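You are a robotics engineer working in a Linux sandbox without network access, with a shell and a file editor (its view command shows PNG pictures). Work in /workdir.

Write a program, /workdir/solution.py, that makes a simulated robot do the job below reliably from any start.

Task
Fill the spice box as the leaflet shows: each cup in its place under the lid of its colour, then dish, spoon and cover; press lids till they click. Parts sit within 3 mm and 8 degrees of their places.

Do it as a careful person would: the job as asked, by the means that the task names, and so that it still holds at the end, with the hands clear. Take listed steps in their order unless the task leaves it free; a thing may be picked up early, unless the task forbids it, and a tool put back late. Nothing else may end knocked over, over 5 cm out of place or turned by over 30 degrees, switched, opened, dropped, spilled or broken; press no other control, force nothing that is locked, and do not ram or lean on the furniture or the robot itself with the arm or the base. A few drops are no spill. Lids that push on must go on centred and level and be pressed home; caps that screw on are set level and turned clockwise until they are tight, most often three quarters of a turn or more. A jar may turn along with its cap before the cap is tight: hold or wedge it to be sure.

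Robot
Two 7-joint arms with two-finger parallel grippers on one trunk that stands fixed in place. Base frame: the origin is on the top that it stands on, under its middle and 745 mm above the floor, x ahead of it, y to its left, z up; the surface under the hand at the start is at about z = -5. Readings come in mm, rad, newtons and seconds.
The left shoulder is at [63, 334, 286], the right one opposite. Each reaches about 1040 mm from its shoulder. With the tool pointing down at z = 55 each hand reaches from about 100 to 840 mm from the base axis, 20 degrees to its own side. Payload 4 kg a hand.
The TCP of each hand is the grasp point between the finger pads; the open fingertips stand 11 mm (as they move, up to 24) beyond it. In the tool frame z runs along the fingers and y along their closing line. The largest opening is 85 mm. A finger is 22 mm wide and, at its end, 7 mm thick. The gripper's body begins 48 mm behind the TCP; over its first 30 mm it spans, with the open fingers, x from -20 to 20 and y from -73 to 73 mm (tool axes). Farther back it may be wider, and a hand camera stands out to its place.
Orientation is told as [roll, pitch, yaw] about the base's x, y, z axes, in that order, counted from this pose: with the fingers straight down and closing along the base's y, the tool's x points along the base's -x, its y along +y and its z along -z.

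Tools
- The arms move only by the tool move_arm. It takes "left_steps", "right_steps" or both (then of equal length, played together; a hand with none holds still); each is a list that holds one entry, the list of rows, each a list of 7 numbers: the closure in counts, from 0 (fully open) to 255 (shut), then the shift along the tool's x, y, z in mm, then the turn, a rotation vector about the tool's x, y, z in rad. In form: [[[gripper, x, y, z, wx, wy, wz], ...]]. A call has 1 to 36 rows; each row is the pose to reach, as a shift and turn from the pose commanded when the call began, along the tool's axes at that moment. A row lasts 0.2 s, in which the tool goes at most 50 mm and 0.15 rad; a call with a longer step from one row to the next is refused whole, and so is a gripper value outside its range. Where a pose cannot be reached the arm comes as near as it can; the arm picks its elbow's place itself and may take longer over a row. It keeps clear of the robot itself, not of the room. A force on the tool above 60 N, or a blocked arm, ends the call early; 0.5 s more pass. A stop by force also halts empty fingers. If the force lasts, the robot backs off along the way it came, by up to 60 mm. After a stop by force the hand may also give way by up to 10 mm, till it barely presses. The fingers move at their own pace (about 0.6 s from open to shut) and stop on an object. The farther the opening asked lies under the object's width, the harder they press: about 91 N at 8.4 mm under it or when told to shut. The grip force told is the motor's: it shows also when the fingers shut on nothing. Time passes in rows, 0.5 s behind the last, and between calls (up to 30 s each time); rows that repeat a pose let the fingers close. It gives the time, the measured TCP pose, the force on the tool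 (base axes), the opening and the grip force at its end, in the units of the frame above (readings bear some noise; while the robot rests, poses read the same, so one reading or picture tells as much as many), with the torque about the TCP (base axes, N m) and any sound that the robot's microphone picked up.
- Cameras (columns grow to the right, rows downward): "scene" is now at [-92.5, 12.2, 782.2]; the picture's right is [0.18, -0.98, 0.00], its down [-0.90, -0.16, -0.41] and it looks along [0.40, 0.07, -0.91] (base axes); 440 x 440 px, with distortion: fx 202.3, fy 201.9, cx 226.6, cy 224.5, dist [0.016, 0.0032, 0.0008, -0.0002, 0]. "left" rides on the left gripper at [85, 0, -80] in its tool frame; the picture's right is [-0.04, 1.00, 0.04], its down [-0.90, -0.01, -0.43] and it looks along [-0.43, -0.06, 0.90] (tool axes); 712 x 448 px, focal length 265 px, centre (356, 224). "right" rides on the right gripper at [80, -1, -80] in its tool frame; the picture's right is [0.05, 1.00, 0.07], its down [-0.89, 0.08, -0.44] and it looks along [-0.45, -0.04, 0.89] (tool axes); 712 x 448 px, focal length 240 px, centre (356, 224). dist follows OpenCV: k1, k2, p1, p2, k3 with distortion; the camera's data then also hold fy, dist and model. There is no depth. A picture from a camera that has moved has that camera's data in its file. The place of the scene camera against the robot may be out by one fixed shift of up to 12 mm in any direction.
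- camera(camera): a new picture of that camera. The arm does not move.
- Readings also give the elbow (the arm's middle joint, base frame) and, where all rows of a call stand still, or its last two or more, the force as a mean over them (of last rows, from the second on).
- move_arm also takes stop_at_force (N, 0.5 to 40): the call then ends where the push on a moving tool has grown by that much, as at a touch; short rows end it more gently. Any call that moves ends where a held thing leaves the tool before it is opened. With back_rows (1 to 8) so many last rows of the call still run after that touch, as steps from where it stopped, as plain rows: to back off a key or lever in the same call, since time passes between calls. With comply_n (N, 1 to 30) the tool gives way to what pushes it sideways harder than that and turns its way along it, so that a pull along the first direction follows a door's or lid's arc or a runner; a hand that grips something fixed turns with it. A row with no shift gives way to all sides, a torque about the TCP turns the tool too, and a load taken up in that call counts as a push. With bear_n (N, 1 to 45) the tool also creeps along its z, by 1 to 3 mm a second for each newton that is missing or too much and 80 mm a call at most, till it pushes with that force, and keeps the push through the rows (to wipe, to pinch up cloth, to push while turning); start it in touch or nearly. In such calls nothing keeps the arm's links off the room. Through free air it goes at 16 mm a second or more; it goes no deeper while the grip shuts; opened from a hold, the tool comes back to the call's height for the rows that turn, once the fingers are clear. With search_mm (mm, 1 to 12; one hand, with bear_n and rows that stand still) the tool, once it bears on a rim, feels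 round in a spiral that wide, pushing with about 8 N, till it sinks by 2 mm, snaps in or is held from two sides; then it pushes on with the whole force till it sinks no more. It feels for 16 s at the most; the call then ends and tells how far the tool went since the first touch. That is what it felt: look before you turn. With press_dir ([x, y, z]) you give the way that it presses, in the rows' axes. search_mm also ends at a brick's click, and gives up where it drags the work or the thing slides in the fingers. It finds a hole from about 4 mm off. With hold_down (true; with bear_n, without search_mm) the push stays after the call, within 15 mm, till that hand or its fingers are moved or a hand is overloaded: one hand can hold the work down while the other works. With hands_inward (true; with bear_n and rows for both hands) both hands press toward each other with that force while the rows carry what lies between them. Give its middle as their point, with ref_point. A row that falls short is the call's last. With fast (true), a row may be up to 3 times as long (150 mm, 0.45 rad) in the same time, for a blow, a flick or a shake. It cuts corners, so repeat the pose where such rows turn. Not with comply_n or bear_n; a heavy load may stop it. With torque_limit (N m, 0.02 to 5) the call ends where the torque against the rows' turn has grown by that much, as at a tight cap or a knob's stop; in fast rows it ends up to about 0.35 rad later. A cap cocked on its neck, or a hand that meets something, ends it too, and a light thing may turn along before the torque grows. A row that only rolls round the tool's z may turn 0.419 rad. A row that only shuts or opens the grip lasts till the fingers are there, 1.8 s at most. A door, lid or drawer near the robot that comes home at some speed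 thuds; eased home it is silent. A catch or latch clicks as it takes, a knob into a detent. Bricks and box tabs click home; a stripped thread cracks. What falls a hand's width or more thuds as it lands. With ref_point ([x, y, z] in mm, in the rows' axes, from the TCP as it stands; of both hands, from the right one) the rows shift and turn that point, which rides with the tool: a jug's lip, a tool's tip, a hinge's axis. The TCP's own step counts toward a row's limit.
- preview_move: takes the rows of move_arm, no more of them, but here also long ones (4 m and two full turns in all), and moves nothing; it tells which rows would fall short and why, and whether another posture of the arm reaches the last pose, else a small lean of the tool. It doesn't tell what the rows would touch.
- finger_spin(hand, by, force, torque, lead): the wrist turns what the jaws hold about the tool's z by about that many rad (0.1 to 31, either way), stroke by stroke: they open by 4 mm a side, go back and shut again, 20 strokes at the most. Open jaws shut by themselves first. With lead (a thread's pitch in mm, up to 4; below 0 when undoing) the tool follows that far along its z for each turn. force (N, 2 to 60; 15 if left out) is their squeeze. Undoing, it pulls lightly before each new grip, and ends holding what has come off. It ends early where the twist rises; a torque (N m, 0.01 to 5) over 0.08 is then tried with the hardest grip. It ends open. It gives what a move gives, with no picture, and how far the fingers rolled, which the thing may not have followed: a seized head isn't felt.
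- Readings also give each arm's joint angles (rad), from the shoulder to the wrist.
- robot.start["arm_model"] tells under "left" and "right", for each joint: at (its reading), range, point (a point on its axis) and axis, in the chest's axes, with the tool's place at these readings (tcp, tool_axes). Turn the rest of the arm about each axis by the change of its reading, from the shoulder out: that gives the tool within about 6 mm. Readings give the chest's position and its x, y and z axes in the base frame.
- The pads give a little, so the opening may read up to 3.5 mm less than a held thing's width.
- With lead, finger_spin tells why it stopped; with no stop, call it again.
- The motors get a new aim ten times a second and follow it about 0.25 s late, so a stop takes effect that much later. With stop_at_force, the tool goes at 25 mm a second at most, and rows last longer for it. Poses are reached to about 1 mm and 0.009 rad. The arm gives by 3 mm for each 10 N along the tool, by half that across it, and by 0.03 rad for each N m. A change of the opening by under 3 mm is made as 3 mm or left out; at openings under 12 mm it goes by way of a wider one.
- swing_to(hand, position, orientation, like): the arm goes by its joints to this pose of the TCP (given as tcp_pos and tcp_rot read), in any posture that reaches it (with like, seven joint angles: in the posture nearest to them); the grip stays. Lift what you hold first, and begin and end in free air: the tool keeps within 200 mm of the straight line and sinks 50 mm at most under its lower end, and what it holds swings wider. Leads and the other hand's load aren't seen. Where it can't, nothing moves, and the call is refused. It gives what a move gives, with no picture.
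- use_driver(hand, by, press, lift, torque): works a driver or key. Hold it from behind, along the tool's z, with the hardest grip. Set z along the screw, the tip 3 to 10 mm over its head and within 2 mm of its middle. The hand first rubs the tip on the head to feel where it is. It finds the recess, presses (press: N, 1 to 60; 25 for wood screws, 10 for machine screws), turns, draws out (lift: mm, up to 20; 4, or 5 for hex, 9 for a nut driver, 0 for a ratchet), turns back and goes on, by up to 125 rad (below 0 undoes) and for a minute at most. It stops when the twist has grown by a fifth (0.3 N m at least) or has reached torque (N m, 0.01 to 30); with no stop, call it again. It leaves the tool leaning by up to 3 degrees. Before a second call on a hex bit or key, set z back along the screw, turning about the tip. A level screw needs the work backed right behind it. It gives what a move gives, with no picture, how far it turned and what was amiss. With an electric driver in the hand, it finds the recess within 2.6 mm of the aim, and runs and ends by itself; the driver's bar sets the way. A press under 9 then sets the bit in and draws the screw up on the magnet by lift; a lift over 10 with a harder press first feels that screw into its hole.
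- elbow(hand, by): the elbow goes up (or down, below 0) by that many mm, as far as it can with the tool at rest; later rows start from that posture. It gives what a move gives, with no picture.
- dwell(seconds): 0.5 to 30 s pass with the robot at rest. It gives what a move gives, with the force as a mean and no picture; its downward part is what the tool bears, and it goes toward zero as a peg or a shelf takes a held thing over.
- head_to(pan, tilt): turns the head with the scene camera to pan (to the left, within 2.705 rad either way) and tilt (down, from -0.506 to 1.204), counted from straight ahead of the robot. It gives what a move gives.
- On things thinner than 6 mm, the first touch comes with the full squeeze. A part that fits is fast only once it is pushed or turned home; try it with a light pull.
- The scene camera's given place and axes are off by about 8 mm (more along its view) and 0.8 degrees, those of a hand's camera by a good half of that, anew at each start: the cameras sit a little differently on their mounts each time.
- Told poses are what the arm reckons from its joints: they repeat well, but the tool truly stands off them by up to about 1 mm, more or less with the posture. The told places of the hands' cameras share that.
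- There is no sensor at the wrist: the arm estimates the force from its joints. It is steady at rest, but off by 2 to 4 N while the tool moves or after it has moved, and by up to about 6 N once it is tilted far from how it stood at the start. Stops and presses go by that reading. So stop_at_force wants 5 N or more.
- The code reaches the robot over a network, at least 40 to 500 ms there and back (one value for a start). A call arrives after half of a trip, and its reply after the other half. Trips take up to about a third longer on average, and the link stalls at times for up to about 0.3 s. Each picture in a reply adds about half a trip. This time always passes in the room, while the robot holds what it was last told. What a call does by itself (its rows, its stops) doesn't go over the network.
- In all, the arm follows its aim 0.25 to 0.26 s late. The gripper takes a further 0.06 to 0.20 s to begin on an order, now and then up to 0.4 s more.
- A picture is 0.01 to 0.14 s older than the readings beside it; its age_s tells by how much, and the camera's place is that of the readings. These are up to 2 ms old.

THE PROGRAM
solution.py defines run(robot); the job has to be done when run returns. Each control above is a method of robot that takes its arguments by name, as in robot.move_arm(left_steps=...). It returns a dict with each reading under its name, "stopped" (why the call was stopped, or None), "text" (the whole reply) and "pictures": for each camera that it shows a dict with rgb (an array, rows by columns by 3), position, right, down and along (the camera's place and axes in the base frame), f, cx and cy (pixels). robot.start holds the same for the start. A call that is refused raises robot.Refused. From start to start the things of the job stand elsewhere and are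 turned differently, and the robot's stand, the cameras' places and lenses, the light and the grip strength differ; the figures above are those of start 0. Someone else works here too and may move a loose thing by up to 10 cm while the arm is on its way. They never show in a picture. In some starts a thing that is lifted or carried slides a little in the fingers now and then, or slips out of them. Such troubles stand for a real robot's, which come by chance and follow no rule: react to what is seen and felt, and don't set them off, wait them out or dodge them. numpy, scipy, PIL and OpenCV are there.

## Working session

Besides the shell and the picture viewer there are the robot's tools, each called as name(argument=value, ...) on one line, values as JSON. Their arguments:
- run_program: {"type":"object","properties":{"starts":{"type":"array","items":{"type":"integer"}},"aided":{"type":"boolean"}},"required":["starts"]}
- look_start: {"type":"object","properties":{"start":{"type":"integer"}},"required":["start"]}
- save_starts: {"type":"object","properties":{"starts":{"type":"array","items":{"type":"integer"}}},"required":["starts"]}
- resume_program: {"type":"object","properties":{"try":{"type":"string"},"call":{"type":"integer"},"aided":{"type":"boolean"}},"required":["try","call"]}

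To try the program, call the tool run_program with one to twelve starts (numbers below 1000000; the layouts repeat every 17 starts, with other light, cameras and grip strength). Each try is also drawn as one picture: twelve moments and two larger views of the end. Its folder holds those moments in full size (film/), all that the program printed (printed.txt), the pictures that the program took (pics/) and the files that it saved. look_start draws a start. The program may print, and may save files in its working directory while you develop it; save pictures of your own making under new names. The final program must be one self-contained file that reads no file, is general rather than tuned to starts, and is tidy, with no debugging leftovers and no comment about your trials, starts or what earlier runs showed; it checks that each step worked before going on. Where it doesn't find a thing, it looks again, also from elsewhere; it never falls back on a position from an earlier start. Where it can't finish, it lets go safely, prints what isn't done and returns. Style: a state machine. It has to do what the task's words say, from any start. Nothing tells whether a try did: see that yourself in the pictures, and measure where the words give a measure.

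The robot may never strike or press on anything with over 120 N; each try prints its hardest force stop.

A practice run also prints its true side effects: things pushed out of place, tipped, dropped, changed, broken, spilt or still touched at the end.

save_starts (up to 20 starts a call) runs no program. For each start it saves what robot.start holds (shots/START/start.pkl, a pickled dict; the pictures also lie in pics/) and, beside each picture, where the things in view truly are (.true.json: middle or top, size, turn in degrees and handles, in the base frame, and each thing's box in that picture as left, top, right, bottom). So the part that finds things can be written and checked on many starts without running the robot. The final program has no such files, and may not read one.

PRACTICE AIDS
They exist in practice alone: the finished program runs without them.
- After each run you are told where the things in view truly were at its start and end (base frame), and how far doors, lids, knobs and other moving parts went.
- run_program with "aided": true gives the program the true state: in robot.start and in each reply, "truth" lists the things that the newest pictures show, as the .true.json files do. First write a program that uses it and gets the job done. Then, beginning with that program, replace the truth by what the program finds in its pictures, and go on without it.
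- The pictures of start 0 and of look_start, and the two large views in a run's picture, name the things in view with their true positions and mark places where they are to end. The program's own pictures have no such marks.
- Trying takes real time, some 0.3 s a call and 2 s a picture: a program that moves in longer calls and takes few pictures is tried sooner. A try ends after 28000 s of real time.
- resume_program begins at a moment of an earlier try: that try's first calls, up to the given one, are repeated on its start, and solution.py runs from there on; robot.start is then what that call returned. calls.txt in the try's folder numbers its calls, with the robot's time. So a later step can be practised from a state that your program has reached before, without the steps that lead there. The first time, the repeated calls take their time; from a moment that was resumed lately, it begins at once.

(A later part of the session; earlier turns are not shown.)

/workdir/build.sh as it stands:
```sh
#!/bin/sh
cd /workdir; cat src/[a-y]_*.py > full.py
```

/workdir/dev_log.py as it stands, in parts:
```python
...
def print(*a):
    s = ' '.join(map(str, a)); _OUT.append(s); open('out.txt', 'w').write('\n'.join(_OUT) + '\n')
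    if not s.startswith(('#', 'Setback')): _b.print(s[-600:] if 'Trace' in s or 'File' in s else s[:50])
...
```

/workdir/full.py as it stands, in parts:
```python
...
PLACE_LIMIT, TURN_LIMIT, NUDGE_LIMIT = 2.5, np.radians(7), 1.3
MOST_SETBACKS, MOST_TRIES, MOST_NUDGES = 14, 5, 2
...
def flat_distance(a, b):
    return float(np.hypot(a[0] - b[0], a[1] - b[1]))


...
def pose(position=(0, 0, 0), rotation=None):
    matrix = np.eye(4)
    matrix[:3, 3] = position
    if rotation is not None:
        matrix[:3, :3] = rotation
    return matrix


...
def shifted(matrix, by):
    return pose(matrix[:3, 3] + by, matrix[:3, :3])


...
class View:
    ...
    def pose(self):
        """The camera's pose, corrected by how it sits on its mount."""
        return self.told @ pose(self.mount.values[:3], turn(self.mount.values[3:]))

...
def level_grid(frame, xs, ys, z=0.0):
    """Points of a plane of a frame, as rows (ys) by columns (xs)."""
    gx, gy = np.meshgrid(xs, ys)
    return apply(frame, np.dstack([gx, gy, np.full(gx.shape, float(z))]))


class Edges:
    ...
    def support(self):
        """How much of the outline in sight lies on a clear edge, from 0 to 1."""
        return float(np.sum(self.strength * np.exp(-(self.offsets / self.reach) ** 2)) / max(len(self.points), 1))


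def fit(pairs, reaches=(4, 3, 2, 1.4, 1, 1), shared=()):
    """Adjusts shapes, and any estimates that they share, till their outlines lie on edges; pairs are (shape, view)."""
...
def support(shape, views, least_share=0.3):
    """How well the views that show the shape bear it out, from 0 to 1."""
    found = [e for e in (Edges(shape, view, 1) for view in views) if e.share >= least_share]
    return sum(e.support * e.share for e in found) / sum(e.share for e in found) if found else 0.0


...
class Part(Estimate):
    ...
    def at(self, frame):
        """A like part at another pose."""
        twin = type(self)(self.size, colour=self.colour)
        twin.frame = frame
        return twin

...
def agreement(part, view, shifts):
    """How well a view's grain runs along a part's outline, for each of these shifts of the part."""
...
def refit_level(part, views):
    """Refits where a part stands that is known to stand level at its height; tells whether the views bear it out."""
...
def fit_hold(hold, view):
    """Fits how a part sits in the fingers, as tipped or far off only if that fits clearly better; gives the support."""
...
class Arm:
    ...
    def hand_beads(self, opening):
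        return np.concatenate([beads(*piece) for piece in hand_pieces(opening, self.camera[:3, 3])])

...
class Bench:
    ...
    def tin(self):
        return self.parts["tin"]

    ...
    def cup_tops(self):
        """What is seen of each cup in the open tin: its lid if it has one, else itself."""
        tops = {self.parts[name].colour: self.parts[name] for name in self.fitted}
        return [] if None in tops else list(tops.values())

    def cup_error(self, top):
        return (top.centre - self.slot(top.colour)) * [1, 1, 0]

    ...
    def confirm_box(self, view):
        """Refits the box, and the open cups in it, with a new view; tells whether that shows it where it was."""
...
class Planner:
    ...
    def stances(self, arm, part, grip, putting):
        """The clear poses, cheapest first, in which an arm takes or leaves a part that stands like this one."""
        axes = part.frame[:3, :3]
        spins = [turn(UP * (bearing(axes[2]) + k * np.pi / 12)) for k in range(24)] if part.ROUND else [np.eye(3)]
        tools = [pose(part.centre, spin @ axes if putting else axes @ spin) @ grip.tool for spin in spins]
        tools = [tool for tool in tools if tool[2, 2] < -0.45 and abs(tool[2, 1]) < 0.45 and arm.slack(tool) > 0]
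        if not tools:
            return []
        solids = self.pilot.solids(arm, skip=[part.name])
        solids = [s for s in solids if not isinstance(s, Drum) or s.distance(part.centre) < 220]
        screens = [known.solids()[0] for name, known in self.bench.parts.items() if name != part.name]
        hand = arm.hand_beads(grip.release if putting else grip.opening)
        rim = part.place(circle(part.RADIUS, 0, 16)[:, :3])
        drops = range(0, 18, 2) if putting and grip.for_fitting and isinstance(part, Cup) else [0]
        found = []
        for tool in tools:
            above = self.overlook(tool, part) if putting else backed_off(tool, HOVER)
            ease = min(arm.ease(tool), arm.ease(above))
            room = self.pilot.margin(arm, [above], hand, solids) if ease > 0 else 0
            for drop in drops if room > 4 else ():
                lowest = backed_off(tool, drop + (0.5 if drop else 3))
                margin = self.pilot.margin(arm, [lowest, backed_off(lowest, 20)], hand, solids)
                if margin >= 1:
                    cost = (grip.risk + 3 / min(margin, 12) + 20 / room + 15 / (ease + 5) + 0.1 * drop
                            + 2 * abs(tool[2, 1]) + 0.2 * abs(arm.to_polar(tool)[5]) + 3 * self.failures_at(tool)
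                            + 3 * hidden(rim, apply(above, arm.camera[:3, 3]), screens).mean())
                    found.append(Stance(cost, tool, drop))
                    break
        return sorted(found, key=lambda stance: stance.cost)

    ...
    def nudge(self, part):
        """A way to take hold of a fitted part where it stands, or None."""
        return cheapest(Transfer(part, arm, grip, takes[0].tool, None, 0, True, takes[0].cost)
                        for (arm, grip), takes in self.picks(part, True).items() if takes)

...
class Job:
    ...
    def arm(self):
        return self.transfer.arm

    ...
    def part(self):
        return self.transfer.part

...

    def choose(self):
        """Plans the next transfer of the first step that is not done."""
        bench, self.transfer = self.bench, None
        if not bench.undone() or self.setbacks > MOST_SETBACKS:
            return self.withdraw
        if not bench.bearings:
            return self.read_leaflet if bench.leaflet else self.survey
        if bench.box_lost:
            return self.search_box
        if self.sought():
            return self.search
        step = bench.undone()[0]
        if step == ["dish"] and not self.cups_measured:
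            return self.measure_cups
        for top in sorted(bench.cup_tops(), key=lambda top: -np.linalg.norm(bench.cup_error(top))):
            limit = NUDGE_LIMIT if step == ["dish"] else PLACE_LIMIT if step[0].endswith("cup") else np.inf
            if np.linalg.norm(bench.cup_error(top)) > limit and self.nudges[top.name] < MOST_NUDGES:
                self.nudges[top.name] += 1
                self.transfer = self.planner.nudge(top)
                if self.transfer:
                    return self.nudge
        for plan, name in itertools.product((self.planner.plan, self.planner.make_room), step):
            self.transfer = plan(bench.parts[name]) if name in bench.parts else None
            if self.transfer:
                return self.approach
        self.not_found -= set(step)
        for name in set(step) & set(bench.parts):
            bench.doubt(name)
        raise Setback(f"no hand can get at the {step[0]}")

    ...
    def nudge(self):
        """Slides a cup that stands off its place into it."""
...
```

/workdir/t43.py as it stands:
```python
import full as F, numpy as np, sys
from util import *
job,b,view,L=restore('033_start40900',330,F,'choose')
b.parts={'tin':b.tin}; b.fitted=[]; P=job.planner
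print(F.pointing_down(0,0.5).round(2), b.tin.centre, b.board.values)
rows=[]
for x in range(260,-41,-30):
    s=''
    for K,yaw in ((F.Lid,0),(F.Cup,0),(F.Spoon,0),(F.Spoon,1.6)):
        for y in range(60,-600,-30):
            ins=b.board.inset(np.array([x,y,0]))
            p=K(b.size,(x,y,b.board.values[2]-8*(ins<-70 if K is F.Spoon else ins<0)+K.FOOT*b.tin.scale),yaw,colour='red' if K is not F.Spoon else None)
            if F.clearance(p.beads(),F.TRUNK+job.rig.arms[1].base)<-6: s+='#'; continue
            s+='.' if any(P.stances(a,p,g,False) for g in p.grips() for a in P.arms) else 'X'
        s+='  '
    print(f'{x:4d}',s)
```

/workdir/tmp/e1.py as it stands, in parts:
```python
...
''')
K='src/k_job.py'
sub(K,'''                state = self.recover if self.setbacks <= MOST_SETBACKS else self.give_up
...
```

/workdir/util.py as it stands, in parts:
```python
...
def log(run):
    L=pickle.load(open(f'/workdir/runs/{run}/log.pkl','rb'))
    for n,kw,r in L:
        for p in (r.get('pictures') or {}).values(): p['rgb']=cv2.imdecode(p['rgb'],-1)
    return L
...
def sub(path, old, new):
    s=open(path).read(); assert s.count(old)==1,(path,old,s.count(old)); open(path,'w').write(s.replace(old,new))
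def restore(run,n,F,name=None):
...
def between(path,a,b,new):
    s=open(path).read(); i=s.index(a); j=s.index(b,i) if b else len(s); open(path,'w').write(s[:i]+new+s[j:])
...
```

```bash
cd /workdir && cat t33.py; grep -n "def refit_level" -A16 full.py; grep -n "^def locate(" -A22 full.py; python3 - <<'E'
from util import *
L=log('034_start40500')
for i in range(182,226):
    n,kw,r=L[i]
    if n in('move_arm','dwell'):
        s='right' if 'right_steps' in kw or n=='dwell' else 'left'
        print(i,n,s,r[s+'_tcp_pos'],r[s+'_tcp_rot'],r[s+'_ft_force'],r[s+'_width'],r['stopped'] and r['stopped'][:40])
    else: print(i,n)
E
python3 t33.py 034_start40500 "[362,-168,45]" 180 240 90
```

```text
import sys,glob,json,numpy as np,cv2
from util import mont
run=sys.argv[1]; P=np.array(eval(sys.argv[2]),float); a,b=int(sys.argv[3]),int(sys.argv[4]); R=float(sys.argv[5]) if len(sys.argv)>5 else 80
ims=[]
for f in sorted(glob.glob(f'runs/{run}/pics/*.png')):
    n=int(f.split('/')[-1].split('_')[0])
    if not a<=n<=b or 'scene' in f: continue
    c=json.load(open(f[:-4]+'.json')); d=P-c['position']; z=d@c['along']
    if z<20: continue
    u,v=c['cx']+c['f']*(d@c['right'])/z,c['cy']+c['f']*(d@c['down'])/z
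    if not(0<u<712 and 0<v<448): continue
    k=110/(R*c['f']/z); im=cv2.warpAffine(cv2.imread(f),np.array([[k,0,110-k*u],[0,k,110-k*v]]),(220,220),flags=cv2.INTER_CUBIC)
    cv2.putText(im,str(n),(3,14),0,0.5,(0,255,255),1); ims.append(im)
print(len(ims)); mont(ims[:20],5)
892:def refit_level(part, views):
893-    """Refits where a part stands that is known to stand level at its height; tells whether the views bear it out."""
894-    trial = part.at(part.frame)
895-    trial.spread[2:5] = 0
896-    fit([(trial, view) for view in views], (3, 2, 1.4, 1, 1))
897-    seen = support(trial, views, 0.4) >= 0.8 * part.LEAST_SUPPORT
898-    if seen:
899-        part.frame = trial.frame
900-    return seen
901-
902-
903-def fit_hold(hold, view):
904-    """Fits how a part sits in the fingers, as tipped or far off only if that fits clearly better; gives the support."""
905-    reaches, untipped = (4, 3, 2, 1.4, 1, 0.7), Hold(hold.part, hold.grip)
906-    untipped.spread[2] = 0
907-    quality, best = best_fit([untipped], [view], reaches)
908-    slides = itertools.product((-6, 0, 6), (0, 5), (-0.3, -0.15, 0, 0.15, 0.3)) if quality < 0.5 else [(0, 0, 0)]
860:def locate(part, views, reach=10.0):
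861-    """The part as the views show it, within reach of where it is thought to be and maybe tilted, after its support."""
862-    leaning = [part.at(pose(part.centre, tilt @ part.axes)) for tilt in tilted([0.26], 8)]
863-    trials = best_shifts([part], views, reach, 1) + best_shifts(leaning, views, reach, 1)
864-    quality, found = best_fit(trials, views, (4, 3, 2, 1.4, 1))
865-    found.views = views
866-    return quality, found
867-
868-
869-def locate_fallen(part, views):
870-    """The likeliest ways in which a part may lie round its centre, each also end over end, after their support."""
871-    guesses = [part.at(pose(part.centre + axes[:, 2] * part.FOOT / 2, axes)) for axes in tilted(part.FALLS, 16)]
872-    trials = best_shifts(guesses, views, 16, 4)
873-    for trial in trials:
874-        fit([(trial, view) for view in views], (6, 5, 4, 3, 2))
875-    return [locate(way, views, 2.0) for trial in trials for way in (trial.at(trial.frame), trial.end_over_end())]
876-
877-
878-def colour_spots(colour, tones, views, whites, plan):
879-    """The points of a level grid at which the views show a patch of a colour, about as large as a lid; best first."""
880-    cell, total, count = np.linalg.norm(plan[0, 1] - plan[0, 0]), 0.0, 1.0
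881-    for view in views:
882-        pixels, shown = view.sees(plan)
182 camera
183 preview_move
184 move_arm right [328.1, -99.8, 118.7] [-0.003, -0.002, -2.618] [-1.6, -1.0, 1.7] 14.7 None
185 camera
186 move_arm right [328.1, -99.7, 77.8] [-0.003, -0.001, -2.609] [-2.1, -0.2, 1.4] 14.7 None
187 move_arm right [328.4, -99.8, 58.4] [-0.003, -0.001, -2.609] [-1.2, -0.3, 0.0] 14.7 None
188 move_arm right [328.5, -99.7, 58.4] [-0.002, -0.001, -2.607] [-1.1, 0.0, 0.1] 8.1 None
189 dwell right [328.5, -99.8, 58.4] [-0.002, -0.001, -2.607] [-1.2, 0.0, 0.0] 8.1 None
190 move_arm right [328.5, -99.8, 58.4] [-0.002, -0.002, -2.616] [-1.4, -0.6, 0.2] 13.6 None
191 move_arm right [328.7, -99.8, 113.0] [0.0, -0.002, -2.616] [-1.3, 0.3, 0.9] 13.6 None
192 preview_move
193 move_arm right [328.2, -99.3, 118.5] [-0.002, -0.002, -2.616] [-1.8, 0.1, 1.0] 13.6 None
194 camera
195 move_arm right [329.2, -100.9, 78.3] [-0.002, -0.003, -2.616] [-1.3, -0.1, -0.3] 13.6 None
196 move_arm right [329.8, -100.7, 58.6] [0.0, -0.002, -2.616] [0.3, 0.4, 0.7] 13.6 None
197 move_arm right [329.5, -100.5, 58.6] [0.0, -0.003, -2.616] [-0.6, 0.5, 0.9] 7.6 None
198 move_arm right [325.6, -104.6, 58.6] [0.002, -0.001, -2.613] [1.2, 1.9, 0.1] 7.6 None
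199 move_arm right [324.2, -104.6, 58.3] [-0.002, 0.002, -2.611] [0.6, 0.2, -0.2] 11.3 None
200 move_arm right [325.0, -104.8, 133.8] [0.0, 0.002, -2.611] [-1.1, 0.8, 0.5] 11.3 None
201 camera
202 preview_move
203 move_arm right [110.1, -616.1, 329.4] [0.0, -0.007, 1.742] [0.2, -0.1, -0.2] 11.3 None
204 preview_move
205 move_arm left [351.6, -187.9, 116.9] [-0.002, -0.002, 2.622] [-0.2, 0.9, 0.5] 14.7 None
206 camera
207 move_arm left [348.8, -186.9, 78.4] [-0.002, -0.002, 2.622] [1.1, 0.0, 1.1] 14.7 None
208 move_arm left [348.4, -188.2, 58.4] [-0.002, -0.002, 2.622] [0.4, 0.3, 1.9] 14.7 None
209 move_arm left [348.3, -188.1, 58.1] [-0.002, -0.002, 2.622] [0.4, 0.4, 2.1] 5.3 None
210 move_arm left [351.2, -186.8, 58.0] [-0.002, -0.002, 2.622] [-0.9, 0.1, 0.1] 5.3 None
211 move_arm left [351.2, -186.8, 58.1] [-0.002, -0.002, 2.622] [-0.8, 0.1, 0.6] 10.8 None
212 move_arm left [351.4, -187.0, 133.8] [-0.002, -0.002, 2.622] [0.7, -1.0, -1.6] 10.8 None
213 camera
214 preview_move
215 move_arm left [341.6, 385.9, 331.8] [-0.003, 0.0, -2.939] [1.1, -0.3, -0.2] 10.8 None
216 preview_move
217 move_arm right [318.5, -189.4, 119.2] [0.0, 0.002, -2.608] [-1.6, 0.0, 0.6] 14.5 None
218 camera
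219 move_arm right [321.3, -189.4, 78.1] [-0.002, 0.002, -2.608] [-2.4, 0.2, -0.3] 14.5 None
220 move_arm right [320.9, -189.3, 59.2] [-0.002, 0.002, -2.608] [-0.9, -0.1, 1.8] 14.5 None
221 move_arm right [320.9, -189.3, 59.1] [-0.002, 0.002, -2.608] [-0.9, -0.1, 1.9] 5.3 None
222 move_arm right [322.7, -192.2, 59.2] [0.0, 0.002, -2.609] [-0.9, 0.1, 0.5] 5.3 None
223 move_arm right [322.6, -192.1, 59.2] [0.0, 0.002, -2.608] [-0.9, 0.2, 0.3] 10.8 None
224 move_arm right [322.1, -192.9, 133.6] [0.0, 0.002, -2.609] [-2.1, -0.2, 0.6] 10.8 None
225 camera
8
```

View /workdir/tmp/a.png

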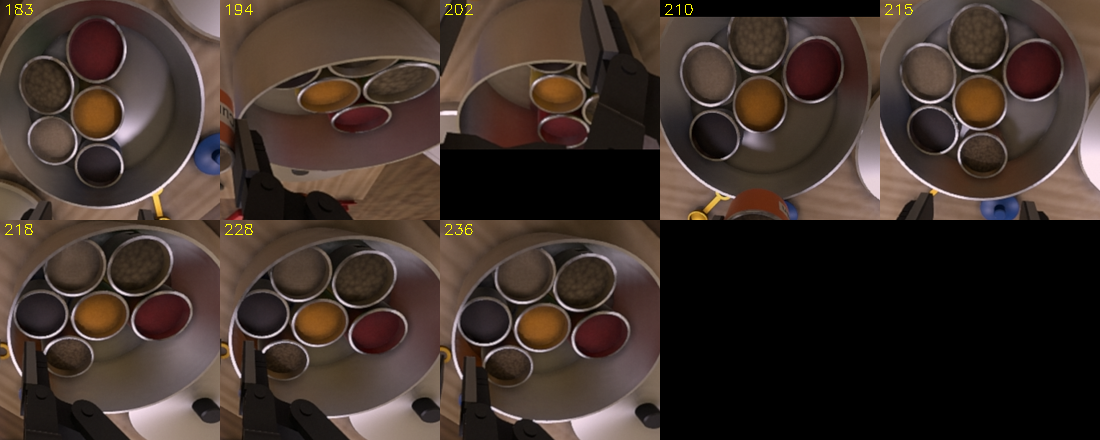

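```bash
cd /workdir; for f in "def best_shifts" "def support" "def best_fit" "def agreement"; do grep -n "^$f" -A17 full.py | awk 'NR>1 && /^[0-9]+-(def|class) /{exit} {print}'; done; grep -n "refit_level" full.py
```

```text
852:def best_shifts(guesses, views, reach, count):
853-    """The likeliest of these guesses at a part, each shifted within reach to where the views agree with it most."""
854-    shifts = np.array(list(itertools.product(np.linspace(-reach, reach, 9), repeat=3)))
855-    scores = np.array([sum(agreement(guess, view, shifts) for view in views) for guess in guesses])
856-    return [guesses[i].at(shifted(guesses[i].frame, shifts[scores[i].argmax()]))
857-            for i in np.argsort(-scores.max(axis=1))[:count]]
858-
859-
313:def support(shape, views, least_share=0.3):
314-    """How well the views that show the shape bear it out, from 0 to 1."""
315-    found = [e for e in (Edges(shape, view, 1) for view in views) if e.share >= least_share]
316-    return sum(e.support * e.share for e in found) / sum(e.share for e in found) if found else 0.0
317-
318-
319-# ---------------------------------------------------------------- shapes
320-# A curve has a row for each of its points: the point, its tangent, and a sign that tells
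321-# whether the picture is brighter (1) or darker (-1) on its left as seen from above, or either (0).
322-
748:def best_fit(trials, views, reaches):
749-    """Fits each of these shapes; gives the one that the views bear out best, after its support."""
750-    for shape in trials:
751-        fit([(shape, view) for view in views], reaches)
752-    return max(((support(shape, views, 0.1), shape) for shape in trials), key=lambda pair: pair[0])
753-
754-
837:def agreement(part, view, shifts):
838-    """How well a view's grain runs along a part's outline, for each of these shifts of the part."""
839-    curve = part.outline(view)[::2]
840-    points = part.place(curve[:, :3])
841-    pixels, shown = view.sees(points, part)
842-    angles = 2 * np.arctan2(*(view.project(part.place(curve[:, :3] + 0.2 * curve[:, 3:6])) - pixels)[shown].T[::-1])
843-    seen = sample(view.grain, view.project(points[shown] + shifts[:, None]))
844-    return -np.sum(seen[..., 0] * np.cos(angles) + seen[..., 1] * np.sin(angles), axis=1) / len(curve)
845-
846-
892:def refit_level(part, views):
1583:                    refit_level(cup, [view])
1603:            refit_level(cup_top, views)
2245:        seen = refit_level(part, [view])
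2261:                if refit_level(lid, [view]):
```

```bash
cd /workdir && python3 - <<'E'
from util import *
between('src/e_find.py','def refit_level(','def fit_hold(','''def refit_level(part, views):
    """Refits where a part stands that is known to stand level at its height; tells whether the views bear it out.

    If it isn't seen there it may have been pushed aside, which takes a clearer sighting.
    """
    for reach, strictness in ((0, 0.8), (14, 1.2)):
        shifts = level_grid(pose(), *[np.arange(-reach, reach + 1, 2)] * 2).reshape(-1, 3)
        trial = part.at(shifted(part.frame, shifts[np.argmax(sum(agreement(part, view, shifts) for view in views))]))
        trial.spread[2:5] = 0
        fit([(trial, view) for view in views], (3, 2, 1.4, 1, 1))
        if support(trial, views, 0.4) >= strictness * part.LEAST_SUPPORT:
            part.frame = trial.frame
            return True
    return False


''')
sub('src/j_plan.py','''        hand = arm.hand_beads(grip.release if putting else grip.opening)
''','''        openings = [grip.release] if putting else [grip.opening, grip.width]
        hand = np.concatenate([arm.hand_beads(opening) for opening in openings])
''')
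E
sh build.sh; awk 'length>120' full.py; grep -n "^def sample" -A8 full.py;  grep -n "^def level_grid" -A6 full.py
cat > t44.py <<'E'
import full as F, numpy as np, sys
from util import *
np.set_printoptions(precision=1)
job,b,view,L=restore('034_start40500',182,F,'choose')
for c in b.cup_tops():
    t=job.planner.nudge(c); print(c.name, t and (t.pick[:3,3], round(F.flat_distance(t.pick[:3,3],b.tin.centre),1)))
for i in range(182,300):
    if L[i][2].get('pictures'):
        v=view(i); ok=b.confirm_box(v)
        print(i,ok,b.tin.centre,' '.join(p.colour[:3]+str(b.cup_error(p)[:2]) for p in b.cup_tops()))
for c in b.cup_tops():
    t=job.planner.nudge(c); print(c.name, c.centre, t and (t.pick[:3,3], round(F.flat_distance(t.pick[:3,3],b.tin.centre),1)))
E
python3 t44.py
```

```text
222:def sample(image, pixels, mode=cv2.INTER_LINEAR, border=cv2.BORDER_REPLICATE):
223-    shape = pixels.shape[:-1] + image.shape[2:]
224-    if pixels.size == 0:
225-        return np.zeros(shape, image.dtype)
226-    grid = np.clip(pixels, -2e4, 2e4).astype(np.float32).reshape(-1, pixels.shape[-2], 2)
227-    return cv2.remap(image, grid, None, mode, borderMode=border).reshape(shape)
228-
229-
230-def grain(image):
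238:def level_grid(frame, xs, ys, z=0.0):
239-    """Points of a plane of a frame, as rows (ys) by columns (xs)."""
240-    gx, gy = np.meshgrid(xs, ys)
241-    return apply(frame, np.dstack([gx, gy, np.full(gx.shape, float(z))]))
242-
243-
244-class Edges:
yellow cup (array([ 357. , -179. ,   58.4]), 20.7)
red cup (array([ 375.4, -206.6,   58.4]), 46.2)
green cup None
white cup None
blue cup None
orange cup (array([ 328.4, -184.3,   58.4]), 45.2)
182 True [ 367.3 -161.1   72.4] yel[0.4 0.5] red[ 0.  -0.6] gre[ 0.3 -0. ] whi[ 1.3 -0.1] blu[1.  2.7] ora[ 0.  -0.1]
185 True [ 366.9 -161.1   72.4] yel[0.4 0.3] red[ 0.  -0.8] gre[ 0.4 -0.1] whi[ 1.2 -0.3] blu[1.1 2.3] ora[-0.2 -0.4]
194 True [ 364.5 -163.7   72.4] yel[-2.8 -1.8] red[-10.1  -7.5] gre[-3.  -7.9] whi[ 2.3 -4.9] blu[4.3 4.1] ora[-3.7  2.7]
201 True [ 362.3 -167.3   72.4] yel[-2.3 -2.2] red[-8.3 -7.1] gre[-2.4 -7.1] whi[ 5. -5.] blu[2.5 2.2] ora[-2.9  1.1]
206 True [ 362.  -168.4   72.4] yel[-2.9 -1.1] red[-8.7 -6.2] gre[-2.7 -6.3] whi[ 4.6 -3.6] blu[1.8 3.6] ora[-2.9  1.1]
213 True [ 360.5 -169.7   72.4] yel[0.1 0.9] red[-7.  -5.3] gre[-0.9 -5.4] whi[ 6.3 -2.6] blu[3.5 4.4] ora[-1.8  3.2]
218 True [ 361.1 -169.4   72.4] yel[0.3 0.7] red[-6.9 -5.3] gre[-1.  -5.3] whi[ 6.4 -3. ] blu[3.6 4.1] ora[-1.4  2.9]
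225 True [ 361.  -169.1   72.4] yel[0.3 0.7] red[-6.9 -5.3] gre[-1.  -5.3] whi[ 6.4 -3. ] blu[3.6 4.1] ora[0.3 0.2]
230 False [ 361.  -169.1   72.4] yel[0.3 0.7] red[-6.9 -5.3] gre[-1.  -5.3] whi[ 6.4 -3. ] blu[3.6 4.1] ora[0.3 0.2]
237 True [ 360.  -170.4   72.6] yel[0.5 1. ] red[-6.8 -5.1] gre[-0.7 -5.4] whi[ 6.4 -3. ] blu[3.9 4.2] ora[0.4 0.5]
246 True [ 360.8 -169.9   72.6] yel[0.5 1. ] red[-7.  -5.2] gre[-0.8 -5.4] whi[ 6.4 -3. ] blu[3.7 4.1] ora[0.6 0.5]
254 True [ 361.  -169.9   72.6] yel[0.5 1. ] red[-7.3 -5.2] gre[-0.8 -5.4] whi[ 6.4 -3. ] blu[3.7 4.1] ora[0.6 0.5]
262 False [ 361.  -169.9   72.6] yel[0.5 1. ] red[-7.3 -5.2] gre[-0.8 -5.4] whi[ 6.4 -3. ] blu[3.7 4.1] ora[0.6 0.5]
269 True [ 359.2 -169.2   72.6] yel[0.5 1. ] red[-7.1 -6.8] gre[-0.8 -5.4] whi[ 6.4 -3. ] blu[3.7 4.1] ora[0.6 0.5]
276 True [ 359.9 -170.5   72.7] yel[0.5 0.8] red[-7.6 -5.3] gre[-0.8 -5.4] whi[ 6.4 -3. ] blu[3.9 4. ] ora[0.5 0.4]
284 True [ 360.2 -170.5   72.8] yel[0.5 0.8] red[-7.5 -5.4] gre[-0.8 -5.4] whi[ 6.4 -3. ] blu[3.9 4. ] ora[0.5 0.4]
293 True [ 360.9 -170.2   72.8] yel[0.5 0.8] red[-7.7 -5.4] gre[-0.8 -5.4] whi[ 6.4 -3. ] blu[3.9 4. ] ora[0.6 0.4]
yellow cup [ 361.4 -169.4   41.4] (array([ 350.8, -187.8,   58.8]), 20.3)
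red cup [ 382.2 -216.2   41.4] (array([ 361. , -215. ,   58.8]), 44.8)
green cup [ 409.8 -170.8   41.4] None
white cup [ 388.1 -127.8   41.4] None
blue cup [ 335.8 -125.6   41.4] None
orange cup [ 311.8 -174.6   41.4] (array([ 322.6, -192.9,   58.8]), 44.5)
```

```bash
cd /workdir && python3 - <<'E'
from util import *
sub('src/k_job.py','''            limit = NUDGE_LIMIT if step == ["dish"] else PLACE_LIMIT if step[0].endswith("cup") else np.inf
            if np.linalg.norm(bench.cup_error(top)) > limit and self.nudges[top.name] < MOST_NUDGES:
''','''            if np.linalg.norm(bench.cup_error(top)) > self.cup_leeway(step) and self.nudges[top.name] < MOST_NUDGES:
''')
sub('src/k_job.py','''    def choose(self):
''','''    def cup_leeway(self, step):
        """How far a cup may stand off its place before a step: little before the dish, or if another won't go in."""
        if step[0].endswith("cup"):
            return NUDGE_LIMIT if self.setbacks > 3 else PLACE_LIMIT
        return NUDGE_LIMIT if step == ["dish"] else np.inf

    def choose(self):
''')
E
sh build.sh; awk 'length>120' full.py; python3 -m pyflakes full.py 2>/dev/null | head; cat full.py dev_log.py > solution.py; python3 t43.py | cut -c1-110
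```

```text
[[ 0.88  0.    0.48]
 [ 0.   -1.    0.  ]
 [ 0.48  0.   -0.88]] [ 396.66708575 -206.05157996   81.73187487] [ 345.96989939 -202.21162187    7.31681891  
 260 ......................  ......................  ........XXX...........  ......................  
 230 ......................  ......................  ......................  ......................  
 200 ......................  ......................  ......................  ......................  
 170 ......................  ......................  ......................  ......................  
 140 ......................  ......................  ......................  ......................  
 110 ............###.......  ............###.......  .............#........  .............####XX...  
  80 ..X........#####......  ..X........#####......  ............###.......  ....XX......#####XX...  
  50 .###.......#####......  .###.......#####......  .###........###XX.....  .#####......#####XX...  
  20 #####.......###.......  #####.......###.......  .###.......X###XX.....  .######.....#####XX...  
 -10 #####........#........  #####........#........  #####......X###XX.....  #######.....XXXXXXX...  
 -40 #####.................  #####.................  #####.....XX###XX.....  .#####X.......XXXX....  
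```

run_program(starts=[50001,50002,50003,50004,50005,50006,50007,50008,50009,50010,50011,50012])

```text
start 50001: the program ran to its end; ended at 1006 s after 513 calls; force stops 0; side effects: none; picture: runs/035_start50001/film.png
truly, at the start (base frame, mm): spice tin middle [370.0, -83.0, 31.0], turned -86.0 degrees; yellow turmeric cup middle [132.0, 107.0, 6.0], turned 123.0 degrees; red chilli cup middle [365.0, 333.0, 11.0], turned -106.0 degrees; green coriander cup middle [230.0, 182.0, 14.0], turned -67.0 degrees; white ginger cup middle [275.0, 329.0, 11.0], turned -164.0 degrees; blue mustard cup middle [133.0, -251.0, 6.0], turned 170.0 degrees; orange cumin cup middle [141.0, 189.0, 9.0], turned -77.0 degrees; black pepper cup middle [449.0, 333.0, 12.0], turned -44.0 degrees; inner dish middle [363.0, 87.0, 6.0], turned 50.0 degrees; brass spice spoon middle [238.0, -63.0, 3.0], turned -62.0 degrees; yellow cup lid middle [328.0, -503.0, 4.0], turned -172.0 degrees; red cup lid middle [500.0, -515.0, 0.0], turned 163.0 degrees; green cup lid middle [242.0, -168.0, 7.0], turned -160.0 degrees; white cup lid middle [235.0, -265.0, 7.0], turned 56.0 degrees; blue cup lid middle [217.0, -465.0, 7.0], turned 80.0 degrees; orange cup lid middle [381.0, -401.0, 7.0], turned 81.0 degrees
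truly, at the end (base frame, mm): spice tin middle [369.0, -84.0, 31.0], turned -86.0 degrees; yellow turmeric cup middle [369.0, -84.0, 18.0], turned 89.0 degrees; green coriander cup middle [419.0, -76.0, 18.0], turned -114.0 degrees; white ginger cup middle [388.0, -38.0, 18.0], turned -162.0 degrees; blue mustard cup middle [338.0, -45.0, 18.0], turned 113.0 degrees; orange cumin cup middle [320.0, -92.0, 18.0], turned 109.0 degrees; black pepper cup middle [352.0, -131.0, 18.0], turned -62.0 degrees; inner dish middle [369.0, -84.0, 58.0], turned 35.0 degrees; brass spice spoon middle [345.0, -98.0, 59.0], turned -149.0 degrees; yellow cup lid middle [369.0, -84.0, 39.0], turned -54.0 degrees; red cup lid middle [400.0, -123.0, 39.0], turned -81.0 degrees; green cup lid middle [419.0, -76.0, 39.0], turned -168.0 degrees; white cup lid middle [388.0, -38.0, 39.0], turned 63.0 degrees; blue cup lid middle [338.0, -45.0, 39.0], turned 106.0 degrees; orange cup lid middle [320.0, -92.0, 39.0], turned 133.0 degrees; black cup lid middle [352.0, -131.0, 39.0], turned -158.0 degrees
The spice box is filled and closed.

start 50002: the program ran to its end; ended at 1109 s after 510 calls; force stops 0; side effects: none; picture: runs/035_start50002/film.png
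truly, at the start (base frame, mm): spice tin middle [389.0, -46.0, 38.0], turned -90.0 degrees; yellow turmeric cup middle [404.0, 285.0, 18.0], turned -70.0 degrees; red chilli cup middle [198.0, 324.0, 18.0], turned -159.0 degrees; green coriander cup middle [130.0, 34.0, 11.0], turned -2.0 degrees; white ginger cup middle [388.0, 364.0, 18.0], turned 69.0 degrees; blue mustard cup middle [267.0, 336.0, 18.0], turned 33.0 degrees; orange cumin cup middle [117.0, 209.0, 11.0], turned -78.0 degrees; black pepper cup middle [262.0, -80.0, 18.0], turned 75.0 degrees; inner dish middle [354.0, 143.0, 9.0], turned -42.0 degrees; brass spice spoon middle [125.0, -223.0, -2.0], turned -18.0 degrees; yellow cup lid middle [361.0, -424.0, 11.0], turned 128.0 degrees; red cup lid middle [653.0, -437.0, 3.0], turned 144.0 degrees; green cup lid middle [259.0, -149.0, 11.0], turned 104.0 degrees; white cup lid middle [183.0, -398.0, 3.0], turned 120.0 degrees; blue cup lid middle [267.0, -241.0, 11.0], turned -130.0 degrees; orange cup lid middle [450.0, -404.0, 11.0], turned -153.0 degrees
truly, at the end (base frame, mm): spice tin middle [389.0, -46.0, 38.0], turned -90.0 degrees; spice tin cover middle [389.0, -46.0, 83.0], turned 158.0 degrees; yellow towel middle [117.0, -772.0, 13.0], its own corners [[153.0, -878.0, -7.0], [196.0, -817.0, 7.0], [48.0, -654.0, -7.0], [156.0, -843.0, 35.0]], 18% lying open; red tray middle [370.0, -820.0, 2.0], turned -84.0 degrees
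The spice box is filled and closed.

start 50003: the program ran to its end; ended at 942 s after 472 calls; force stops 0; side effects: none; picture: runs/035_start50003/film.png
truly, at the start (base frame, mm): spice tin middle [366.0, -162.0, 38.0], turned -89.0 degrees; yellow turmeric cup middle [247.0, -35.0, 21.0], turned -106.0 degrees; red chilli cup middle [409.0, 259.0, 21.0], turned -8.0 degrees; green coriander cup middle [53.0, 127.0, 13.0], turned -176.0 degrees; white ginger cup middle [520.0, 203.0, 18.0], turned -156.0 degrees; blue mustard cup middle [241.0, 282.0, 21.0], turned -29.0 degrees; orange cumin cup middle [95.0, 39.0, 13.0], turned 95.0 degrees; black pepper cup middle [480.0, 280.0, 21.0], turned 151.0 degrees; inner dish middle [391.0, 44.0, 13.0], turned 152.0 degrees; brass spice spoon middle [242.0, -102.0, 10.0], turned 140.0 degrees; yellow cup lid middle [264.0, -480.0, 14.0], turned 34.0 degrees; red cup lid middle [420.0, -572.0, 12.0], turned -20.0 degrees; green cup lid middle [105.0, -235.0, 7.0], turned 20.0 degrees; blue cup lid middle [236.0, -191.0, 14.0], turned 179.0 degrees; orange cup lid middle [337.0, -534.0, 14.0], turned 170.0 degrees; spice tin cover middle [343.0, -344.0, 19.0], turned -86.0 degrees
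truly, at the end (base frame, mm): spice tin middle [367.0, -163.0, 38.0], turned -89.0 degrees; yellow turmeric cup middle [367.0, -163.0, 25.0], turned -152.0 degrees; green coriander cup middle [417.0, -158.0, 25.0], turned 101.0 degrees; white ginger cup middle [388.0, -117.0, 25.0], turned -132.0 degrees; blue mustard cup middle [338.0, -122.0, 25.0], turned -59.0 degrees; orange cumin cup middle [318.0, -169.0, 25.0], turned 9.0 degrees; black pepper cup middle [347.0, -209.0, 25.0], turned -146.0 degrees; inner dish middle [368.0, -163.0, 66.0], turned 139.0 degrees; yellow cup lid middle [367.0, -163.0, 46.0], turned 94.0 degrees; red cup lid middle [397.0, -205.0, 46.0], turned 179.0 degrees; green cup lid middle [417.0, -158.0, 46.0], turned -30.0 degrees; white cup lid middle [388.0, -117.0, 46.0], turned 129.0 degrees; blue cup lid middle [338.0, -122.0, 46.0], turned 146.0 degrees; orange cup lid middle [318.0, -169.0, 46.0], turned -131.0 degrees; black cup lid middle [347.0, -209.0, 46.0], turned 151.0 degrees; spice tin cover middle [367.0, -163.0, 78.0], turned -59.0 degrees
The spice box is filled and closed.

start 50004: the program ran to its end; ended at 853 s after 463 calls; force stops 0; side effects: none; picture: runs/035_start50004/film.png
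truly, at the start (base frame, mm): spice tin middle [376.0, -73.0, 41.0], turned 80.0 degrees; yellow turmeric cup middle [356.0, 320.0, 22.0], turned -32.0 degrees; red chilli cup middle [296.0, 235.0, 22.0], turned 98.0 degrees; green coriander cup middle [145.0, 40.0, 14.0], turned -4.0 degrees; white ginger cup middle [229.0, 11.0, 22.0], turned 11.0 degrees; blue mustard cup middle [218.0, 279.0, 22.0], turned -149.0 degrees; orange cumin cup middle [137.0, 173.0, 14.0], turned -81.0 degrees; black pepper cup middle [513.0, 357.0, 14.0], turned -108.0 degrees; inner dish middle [366.0, 121.0, 12.0], turned 50.0 degrees; brass spice spoon middle [239.0, -79.0, 9.0], turned 89.0 degrees; yellow cup lid middle [339.0, -498.0, 12.0], turned -104.0 degrees; red cup lid middle [566.0, -388.0, 7.0], turned 118.0 degrees; green cup lid middle [229.0, -421.0, 14.0], turned -28.0 degrees; white cup lid middle [236.0, -223.0, 14.0], turned -81.0 degrees; blue cup lid middle [376.0, -436.0, 14.0], turned 108.0 degrees; orange cup lid middle [105.0, -220.0, 7.0], turned 152.0 degrees
truly, at the end (base frame, mm): spice tin middle [376.0, -73.0, 41.0], turned 80.0 degrees; spice tin cover middle [376.0, -73.0, 86.0], turned 54.0 degrees; red tray middle [291.0, -765.0, 6.0], turned -110.0 degrees; yellow towel middle [29.0, -755.0, 17.0], its own corners [[54.0, -864.0, -3.0], [102.0, -808.0, 10.0], [-27.0, -630.0, -3.0], [60.0, -829.0, 39.0]], 18% lying open
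The spice box is filled and closed.

start 50005: the program ran to its end; ended at 874 s after 459 calls; force stops 0; side effects: none; picture: runs/035_start50005/film.png
truly, at the start (base frame, mm): spice tin middle [411.0, 93.0, 38.0], turned -96.0 degrees; yellow turmeric cup middle [188.0, 340.0, 20.0], turned -17.0 degrees; red chilli cup middle [464.0, 533.0, 16.0], turned -31.0 degrees; green coriander cup middle [135.0, 200.0, 12.0], turned 160.0 degrees; white ginger cup middle [227.0, 160.0, 20.0], turned -102.0 degrees; blue mustard cup middle [339.0, 420.0, 20.0], turned -82.0 degrees; orange cumin cup middle [232.0, 441.0, 20.0], turned -171.0 degrees; black pepper cup middle [546.0, 433.0, 12.0], turned -144.0 degrees; inner dish middle [382.0, 299.0, 11.0], turned -89.0 degrees; brass spice spoon middle [255.0, 55.0, 8.0], turned 32.0 degrees; yellow cup lid middle [274.0, -56.0, 13.0], turned -125.0 degrees; red cup lid middle [555.0, -225.0, 10.0], turned -173.0 degrees; green cup lid middle [356.0, -255.0, 13.0], turned -29.0 degrees; white cup lid middle [184.0, -137.0, 5.0], turned -127.0 degrees; blue cup lid middle [445.0, -303.0, 13.0], turned 170.0 degrees; orange cup lid middle [169.0, -40.0, 5.0], turned 59.0 degrees
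truly, at the end (base frame, mm): spice tin middle [410.0, 94.0, 38.0], turned -96.0 degrees; spice tin cover middle [410.0, 94.0, 80.0], turned -3.0 degrees; yellow towel middle [118.0, -613.0, 15.0], its own corners [[153.0, -719.0, -4.0], [196.0, -658.0, 9.0], [49.0, -494.0, -4.0], [156.0, -683.0, 38.0]], 18% lying open; red tray middle [391.0, -631.0, 5.0], turned -79.0 degrees
The spice box is filled and closed.

start 50006: the program ran to its end; ended at 1033 s after 588 calls; force stops 0; side effects: none; picture: runs/035_start50006/film.png
truly, at the start (base frame, mm): spice tin middle [380.0, -48.0, 32.0], turned -107.0 degrees; yellow turmeric cup middle [275.0, 264.0, 15.0], turned -166.0 degrees; red chilli cup middle [484.0, 367.0, 12.0], turned -35.0 degrees; green coriander cup middle [189.0, 230.0, 12.0], turned 6.0 degrees; white ginger cup middle [368.0, 385.0, 11.0], turned -31.0 degrees; blue mustard cup middle [280.0, 342.0, 15.0], turned -125.0 degrees; orange cumin cup middle [378.0, 286.0, 15.0], turned 40.0 degrees; black pepper cup middle [243.0, 63.0, 15.0], turned -19.0 degrees; inner dish middle [406.0, 152.0, 7.0], turned -171.0 degrees; brass spice spoon middle [238.0, 6.0, 4.0], turned 159.0 degrees; yellow cup lid middle [269.0, -468.0, 1.0], turned 108.0 degrees; red cup lid middle [229.0, -104.0, 8.0], turned -92.0 degrees; green cup lid middle [360.0, -368.0, 8.0], turned -92.0 degrees; white cup lid middle [150.0, -400.0, 8.0], turned 119.0 degrees; blue cup lid middle [421.0, -399.0, 8.0], turned 15.0 degrees; orange cup lid middle [205.0, -197.0, 8.0], turned -64.0 degrees
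truly, at the end (base frame, mm): spice tin middle [381.0, -48.0, 32.0], turned -107.0 degrees; spice tin cover middle [381.0, -48.0, 72.0], turned 51.0 degrees; red tray middle [218.0, -732.0, 1.0], turned -114.0 degrees; yellow towel middle [-55.0, -675.0, 12.0], its own corners [[-43.0, -786.0, -8.0], [11.0, -736.0, 6.0], [-97.0, -544.0, -8.0], [-33.0, -752.0, 34.0]], 18% lying open
The spice box is filled and closed.

start 50007: the program ran to its end; ended at 809 s after 470 calls; force stops 0; side effects: none; picture: runs/035_start50007/film.png
truly, at the start (base frame, mm): spice tin middle [388.0, -10.0, 40.0], turned -99.0 degrees; yellow turmeric cup middle [190.0, 353.0, 21.0], turned -154.0 degrees; red chilli cup middle [257.0, 143.0, 21.0], turned -157.0 degrees; green coriander cup middle [61.0, 86.0, 13.0], turned -3.0 degrees; white ginger cup middle [369.0, 408.0, 13.0], turned 37.0 degrees; blue mustard cup middle [219.0, 55.0, 21.0], turned -168.0 degrees; orange cumin cup middle [364.0, 312.0, 21.0], turned -47.0 degrees; black pepper cup middle [467.0, 353.0, 21.0], turned 35.0 degrees; inner dish middle [397.0, 173.0, 12.0], turned -2.0 degrees; brass spice spoon middle [261.0, -41.0, 8.0], turned -77.0 degrees; yellow cup lid middle [335.0, -387.0, 13.0], turned 32.0 degrees; red cup lid middle [603.0, -362.0, 5.0], turned -55.0 degrees; green cup lid middle [237.0, -120.0, 13.0], turned 51.0 degrees; white cup lid middle [106.0, -217.0, 5.0], turned 31.0 degrees; blue cup lid middle [424.0, -432.0, 12.0], turned -135.0 degrees; orange cup lid middle [272.0, -187.0, 13.0], turned -154.0 degrees
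truly, at the end (base frame, mm): spice tin middle [389.0, -12.0, 40.0], turned -99.0 degrees; spice tin cover middle [389.0, -12.0, 84.0], turned 116.0 degrees; yellow towel middle [93.0, -724.0, 16.0], its own corners [[124.0, -831.0, -4.0], [169.0, -772.0, 9.0], [28.0, -603.0, -4.0], [128.0, -796.0, 38.0]], 18% lying open; red tray middle [361.0, -725.0, 5.0], turned -43.0 degrees
The spice box is filled and closed.

start 50008: the program ran to its end; ended at 792 s after 428 calls; force stops 0; side effects: none; picture: runs/035_start50008/film.png
truly, at the start (base frame, mm): spice tin middle [394.0, 73.0, 35.0], turned -74.0 degrees; yellow turmeric cup middle [330.0, 432.0, 18.0], turned 101.0 degrees; red chilli cup middle [250.0, 246.0, 18.0], turned -16.0 degrees; green coriander cup middle [137.0, 237.0, 11.0], turned -83.0 degrees; white ginger cup middle [250.0, 150.0, 18.0], turned 25.0 degrees; blue mustard cup middle [475.0, 415.0, 18.0], turned -96.0 degrees; orange cumin cup middle [195.0, 469.0, 15.0], turned 131.0 degrees; black pepper cup middle [503.0, 495.0, 15.0], turned 122.0 degrees; inner dish middle [394.0, 275.0, 11.0], turned -157.0 degrees; brass spice spoon middle [251.0, 67.0, 7.0], turned 83.0 degrees; yellow cup lid middle [228.0, -84.0, 12.0], turned 52.0 degrees; red cup lid middle [523.0, -241.0, 5.0], turned -162.0 degrees; green cup lid middle [279.0, -260.0, 12.0], turned -171.0 degrees; white cup lid middle [104.0, -124.0, 5.0], turned -170.0 degrees; blue cup lid middle [356.0, -356.0, 10.0], turned -37.0 degrees; orange cup lid middle [136.0, -51.0, 5.0], turned 162.0 degrees
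truly, at the end (base frame, mm): spice tin middle [396.0, 74.0, 35.0], turned -75.0 degrees; spice tin cover middle [396.0, 74.0, 74.0], turned 175.0 degrees; red tray middle [288.0, -663.0, 5.0], turned -96.0 degrees; yellow towel middle [-5.0, -590.0, 16.0], its own corners [[13.0, -700.0, -4.0], [65.0, -647.0, 10.0], [-55.0, -462.0, -4.0], [21.0, -666.0, 38.0]], 18% lying open
The spice box is filled and closed.

start 50009: the program ran to its end; ended at 909 s after 506 calls; force stops 0; side effects: none; picture: runs/035_start50009/film.png
truly, at the start (base frame, mm): spice tin middle [371.0, -69.0, 33.0], turned -101.0 degrees; yellow turmeric cup middle [243.0, 62.0, 15.0], turned -112.0 degrees; red chilli cup middle [521.0, 323.0, 15.0], turned -102.0 degrees; green coriander cup middle [240.0, 313.0, 15.0], turned 120.0 degrees; white ginger cup middle [346.0, 390.0, 8.0], turned 48.0 degrees; blue mustard cup middle [254.0, 202.0, 15.0], turned 102.0 degrees; orange cumin cup middle [160.0, 201.0, 8.0], turned 4.0 degrees; black pepper cup middle [426.0, 352.0, 15.0], turned -11.0 degrees; inner dish middle [403.0, 155.0, 7.0], turned -63.0 degrees; brass spice spoon middle [248.0, -17.0, 4.0], turned 95.0 degrees; yellow cup lid middle [234.0, -191.0, 8.0], turned 90.0 degrees; red cup lid middle [593.0, -371.0, 1.0], turned -54.0 degrees; green cup lid middle [246.0, -125.0, 8.0], turned -39.0 degrees; white cup lid middle [283.0, -351.0, 8.0], turned -134.0 degrees; blue cup lid middle [314.0, -470.0, 7.0], turned -127.0 degrees; orange cup lid middle [198.0, -399.0, 8.0], turned -39.0 degrees
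truly, at the end (base frame, mm): spice tin middle [371.0, -68.0, 33.0], turned -101.0 degrees; spice tin cover middle [371.0, -68.0, 73.0], turned -4.0 degrees; red tray middle [239.0, -747.0, 1.0], turned -134.0 degrees; yellow towel middle [-9.0, -706.0, 12.0], its own corners [[7.0, -816.0, -8.0], [60.0, -764.0, 6.0], [-57.0, -577.0, -8.0], [16.0, -782.0, 34.0]], 18% lying open
The spice box is filled and closed.

start 50010: the program ran to its end; ended at 925 s after 492 calls; force stops 0; side effects: none; picture: runs/035_start50010/film.png
truly, at the start (base frame, mm): spice tin middle [392.0, -47.0, 38.0], turned -89.0 degrees; yellow turmeric cup middle [202.0, 382.0, 11.0], turned -22.0 degrees; red chilli cup middle [320.0, 377.0, 15.0], turned -125.0 degrees; green coriander cup middle [187.0, 147.0, 16.0], turned 139.0 degrees; white ginger cup middle [334.0, 307.0, 19.0], turned -76.0 degrees; blue mustard cup middle [237.0, 35.0, 19.0], turned -178.0 degrees; orange cumin cup middle [183.0, 260.0, 16.0], turned 98.0 degrees; black pepper cup middle [475.0, 372.0, 18.0], turned -85.0 degrees; inner dish middle [376.0, 152.0, 10.0], turned -145.0 degrees; brass spice spoon middle [245.0, -46.0, 7.0], turned -104.0 degrees; yellow cup lid middle [380.0, -485.0, 4.0], turned 24.0 degrees; red cup lid middle [593.0, -278.0, 4.0], turned 178.0 degrees; green cup lid middle [143.0, -173.0, 4.0], turned -17.0 degrees; white cup lid middle [225.0, -378.0, 10.0], turned 57.0 degrees; blue cup lid middle [266.0, -178.0, 12.0], turned -13.0 degrees; orange cup lid middle [343.0, -392.0, 12.0], turned 68.0 degrees
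truly, at the end (base frame, mm): spice tin middle [393.0, -47.0, 38.0], turned -89.0 degrees; yellow turmeric cup middle [392.0, -47.0, 23.0], turned -57.0 degrees; green coriander cup middle [446.0, -37.0, 23.0], turned 135.0 degrees; white ginger cup middle [410.0, 5.0, 23.0], turned -150.0 degrees; blue mustard cup middle [357.0, -5.0, 23.0], turned -164.0 degrees; orange cumin cup middle [340.0, -57.0, 23.0], turned 60.0 degrees; black pepper cup middle [375.0, -98.0, 23.0], turned -113.0 degrees; inner dish middle [394.0, -47.0, 68.0], turned -160.0 degrees; brass spice spoon middle [367.0, -63.0, 69.0], turned -148.0 degrees; yellow cup lid middle [392.0, -47.0, 46.0], turned 95.0 degrees; red cup lid middle [428.0, -88.0, 46.0], turned -22.0 degrees; green cup lid middle [446.0, -37.0, 46.0], turned 3.0 degrees; white cup lid middle [410.0, 5.0, 46.0], turned -29.0 degrees; blue cup lid middle [357.0, -5.0, 46.0], turned -4.0 degrees; orange cup lid middle [340.0, -57.0, 46.0], turned 122.0 degrees; black cup lid middle [375.0, -98.0, 46.0], turned 140.0 degrees
The spice box is filled and closed.

start 50011: the program ran to its end; ended at 881 s after 471 calls; force stops 0; side effects: none; picture: runs/035_start50011/film.png
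truly, at the start (base frame, mm): spice tin middle [366.0, -289.0, 40.0], turned -91.0 degrees; yellow turmeric cup middle [88.0, -96.0, 14.0], turned -74.0 degrees; red chilli cup middle [214.0, -38.0, 21.0], turned -107.0 degrees; green coriander cup middle [135.0, 53.0, 19.0], turned -40.0 degrees; white ginger cup middle [344.0, 44.0, 21.0], turned 176.0 degrees; blue mustard cup middle [206.0, -217.0, 21.0], turned -35.0 degrees; orange cumin cup middle [278.0, 101.0, 21.0], turned -84.0 degrees; black pepper cup middle [410.0, 71.0, 21.0], turned 44.0 degrees; inner dish middle [349.0, -95.0, 12.0], turned 49.0 degrees; brass spice spoon middle [206.0, -295.0, 9.0], turned 155.0 degrees; yellow cup lid middle [441.0, -679.0, 14.0], turned 166.0 degrees; red cup lid middle [314.0, -669.0, 14.0], turned -159.0 degrees; green cup lid middle [208.0, -496.0, 14.0], turned 44.0 degrees; white cup lid middle [215.0, -369.0, 14.0], turned 82.0 degrees; blue cup lid middle [218.0, -611.0, 14.0], turned 140.0 degrees; orange cup lid middle [368.0, -701.0, 14.0], turned 138.0 degrees
truly, at the end (base frame, mm): spice tin middle [366.0, -289.0, 40.0], turned -91.0 degrees; inner dish middle [367.0, -288.0, 69.0], turned 23.0 degrees; brass spice spoon middle [342.0, -304.0, 70.0], turned -146.0 degrees; spice tin cover middle [366.0, -289.0, 83.0], turned 52.0 degrees
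The spice box is filled and closed.

start 50012: the program ran to its end; ended at 853 s after 474 calls; force stops 0; side effects: none; picture: runs/035_start50012/film.png
truly, at the start (base frame, mm): spice tin middle [397.0, -206.0, 44.0], turned -80.0 degrees; yellow turmeric cup middle [127.0, 9.0, 17.0], turned 71.0 degrees; red chilli cup middle [338.0, 230.0, 22.0], turned 104.0 degrees; green coriander cup middle [103.0, -92.0, 17.0], turned 173.0 degrees; white ginger cup middle [239.0, -114.0, 25.0], turned 81.0 degrees; blue mustard cup middle [234.0, -19.0, 25.0], turned 68.0 degrees; orange cumin cup middle [291.0, 113.0, 25.0], turned -101.0 degrees; black pepper cup middle [491.0, 202.0, 23.0], turned -32.0 degrees; inner dish middle [393.0, -4.0, 16.0], turned -67.0 degrees; brass spice spoon middle [239.0, -209.0, 12.0], turned 93.0 degrees; yellow cup lid middle [239.0, -291.0, 18.0], turned 160.0 degrees; red cup lid middle [478.0, -583.0, 18.0], turned 108.0 degrees; green cup lid middle [330.0, -569.0, 18.0], turned 59.0 degrees; blue cup lid middle [264.0, -370.0, 18.0], turned -11.0 degrees; orange cup lid middle [403.0, -558.0, 18.0], turned 158.0 degrees; black cup lid middle [186.0, -410.0, 14.0], turned -18.0 degrees
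truly, at the end (base frame, mm): spice tin middle [395.0, -206.0, 44.0], turned -79.0 degrees; inner dish middle [396.0, -206.0, 75.0], turned -90.0 degrees; brass spice spoon middle [370.0, -224.0, 75.0], turned -144.0 degrees; spice tin cover middle [395.0, -206.0, 89.0], turned -123.0 degrees; yellow towel middle [68.0, -895.0, 20.0], its own corners [[98.0, -1002.0, 0.0], [144.0, -944.0, 14.0], [6.0, -773.0, 0.0], [103.0, -967.0, 42.0]], 18% lying open
The spice box is filled and closed.
```

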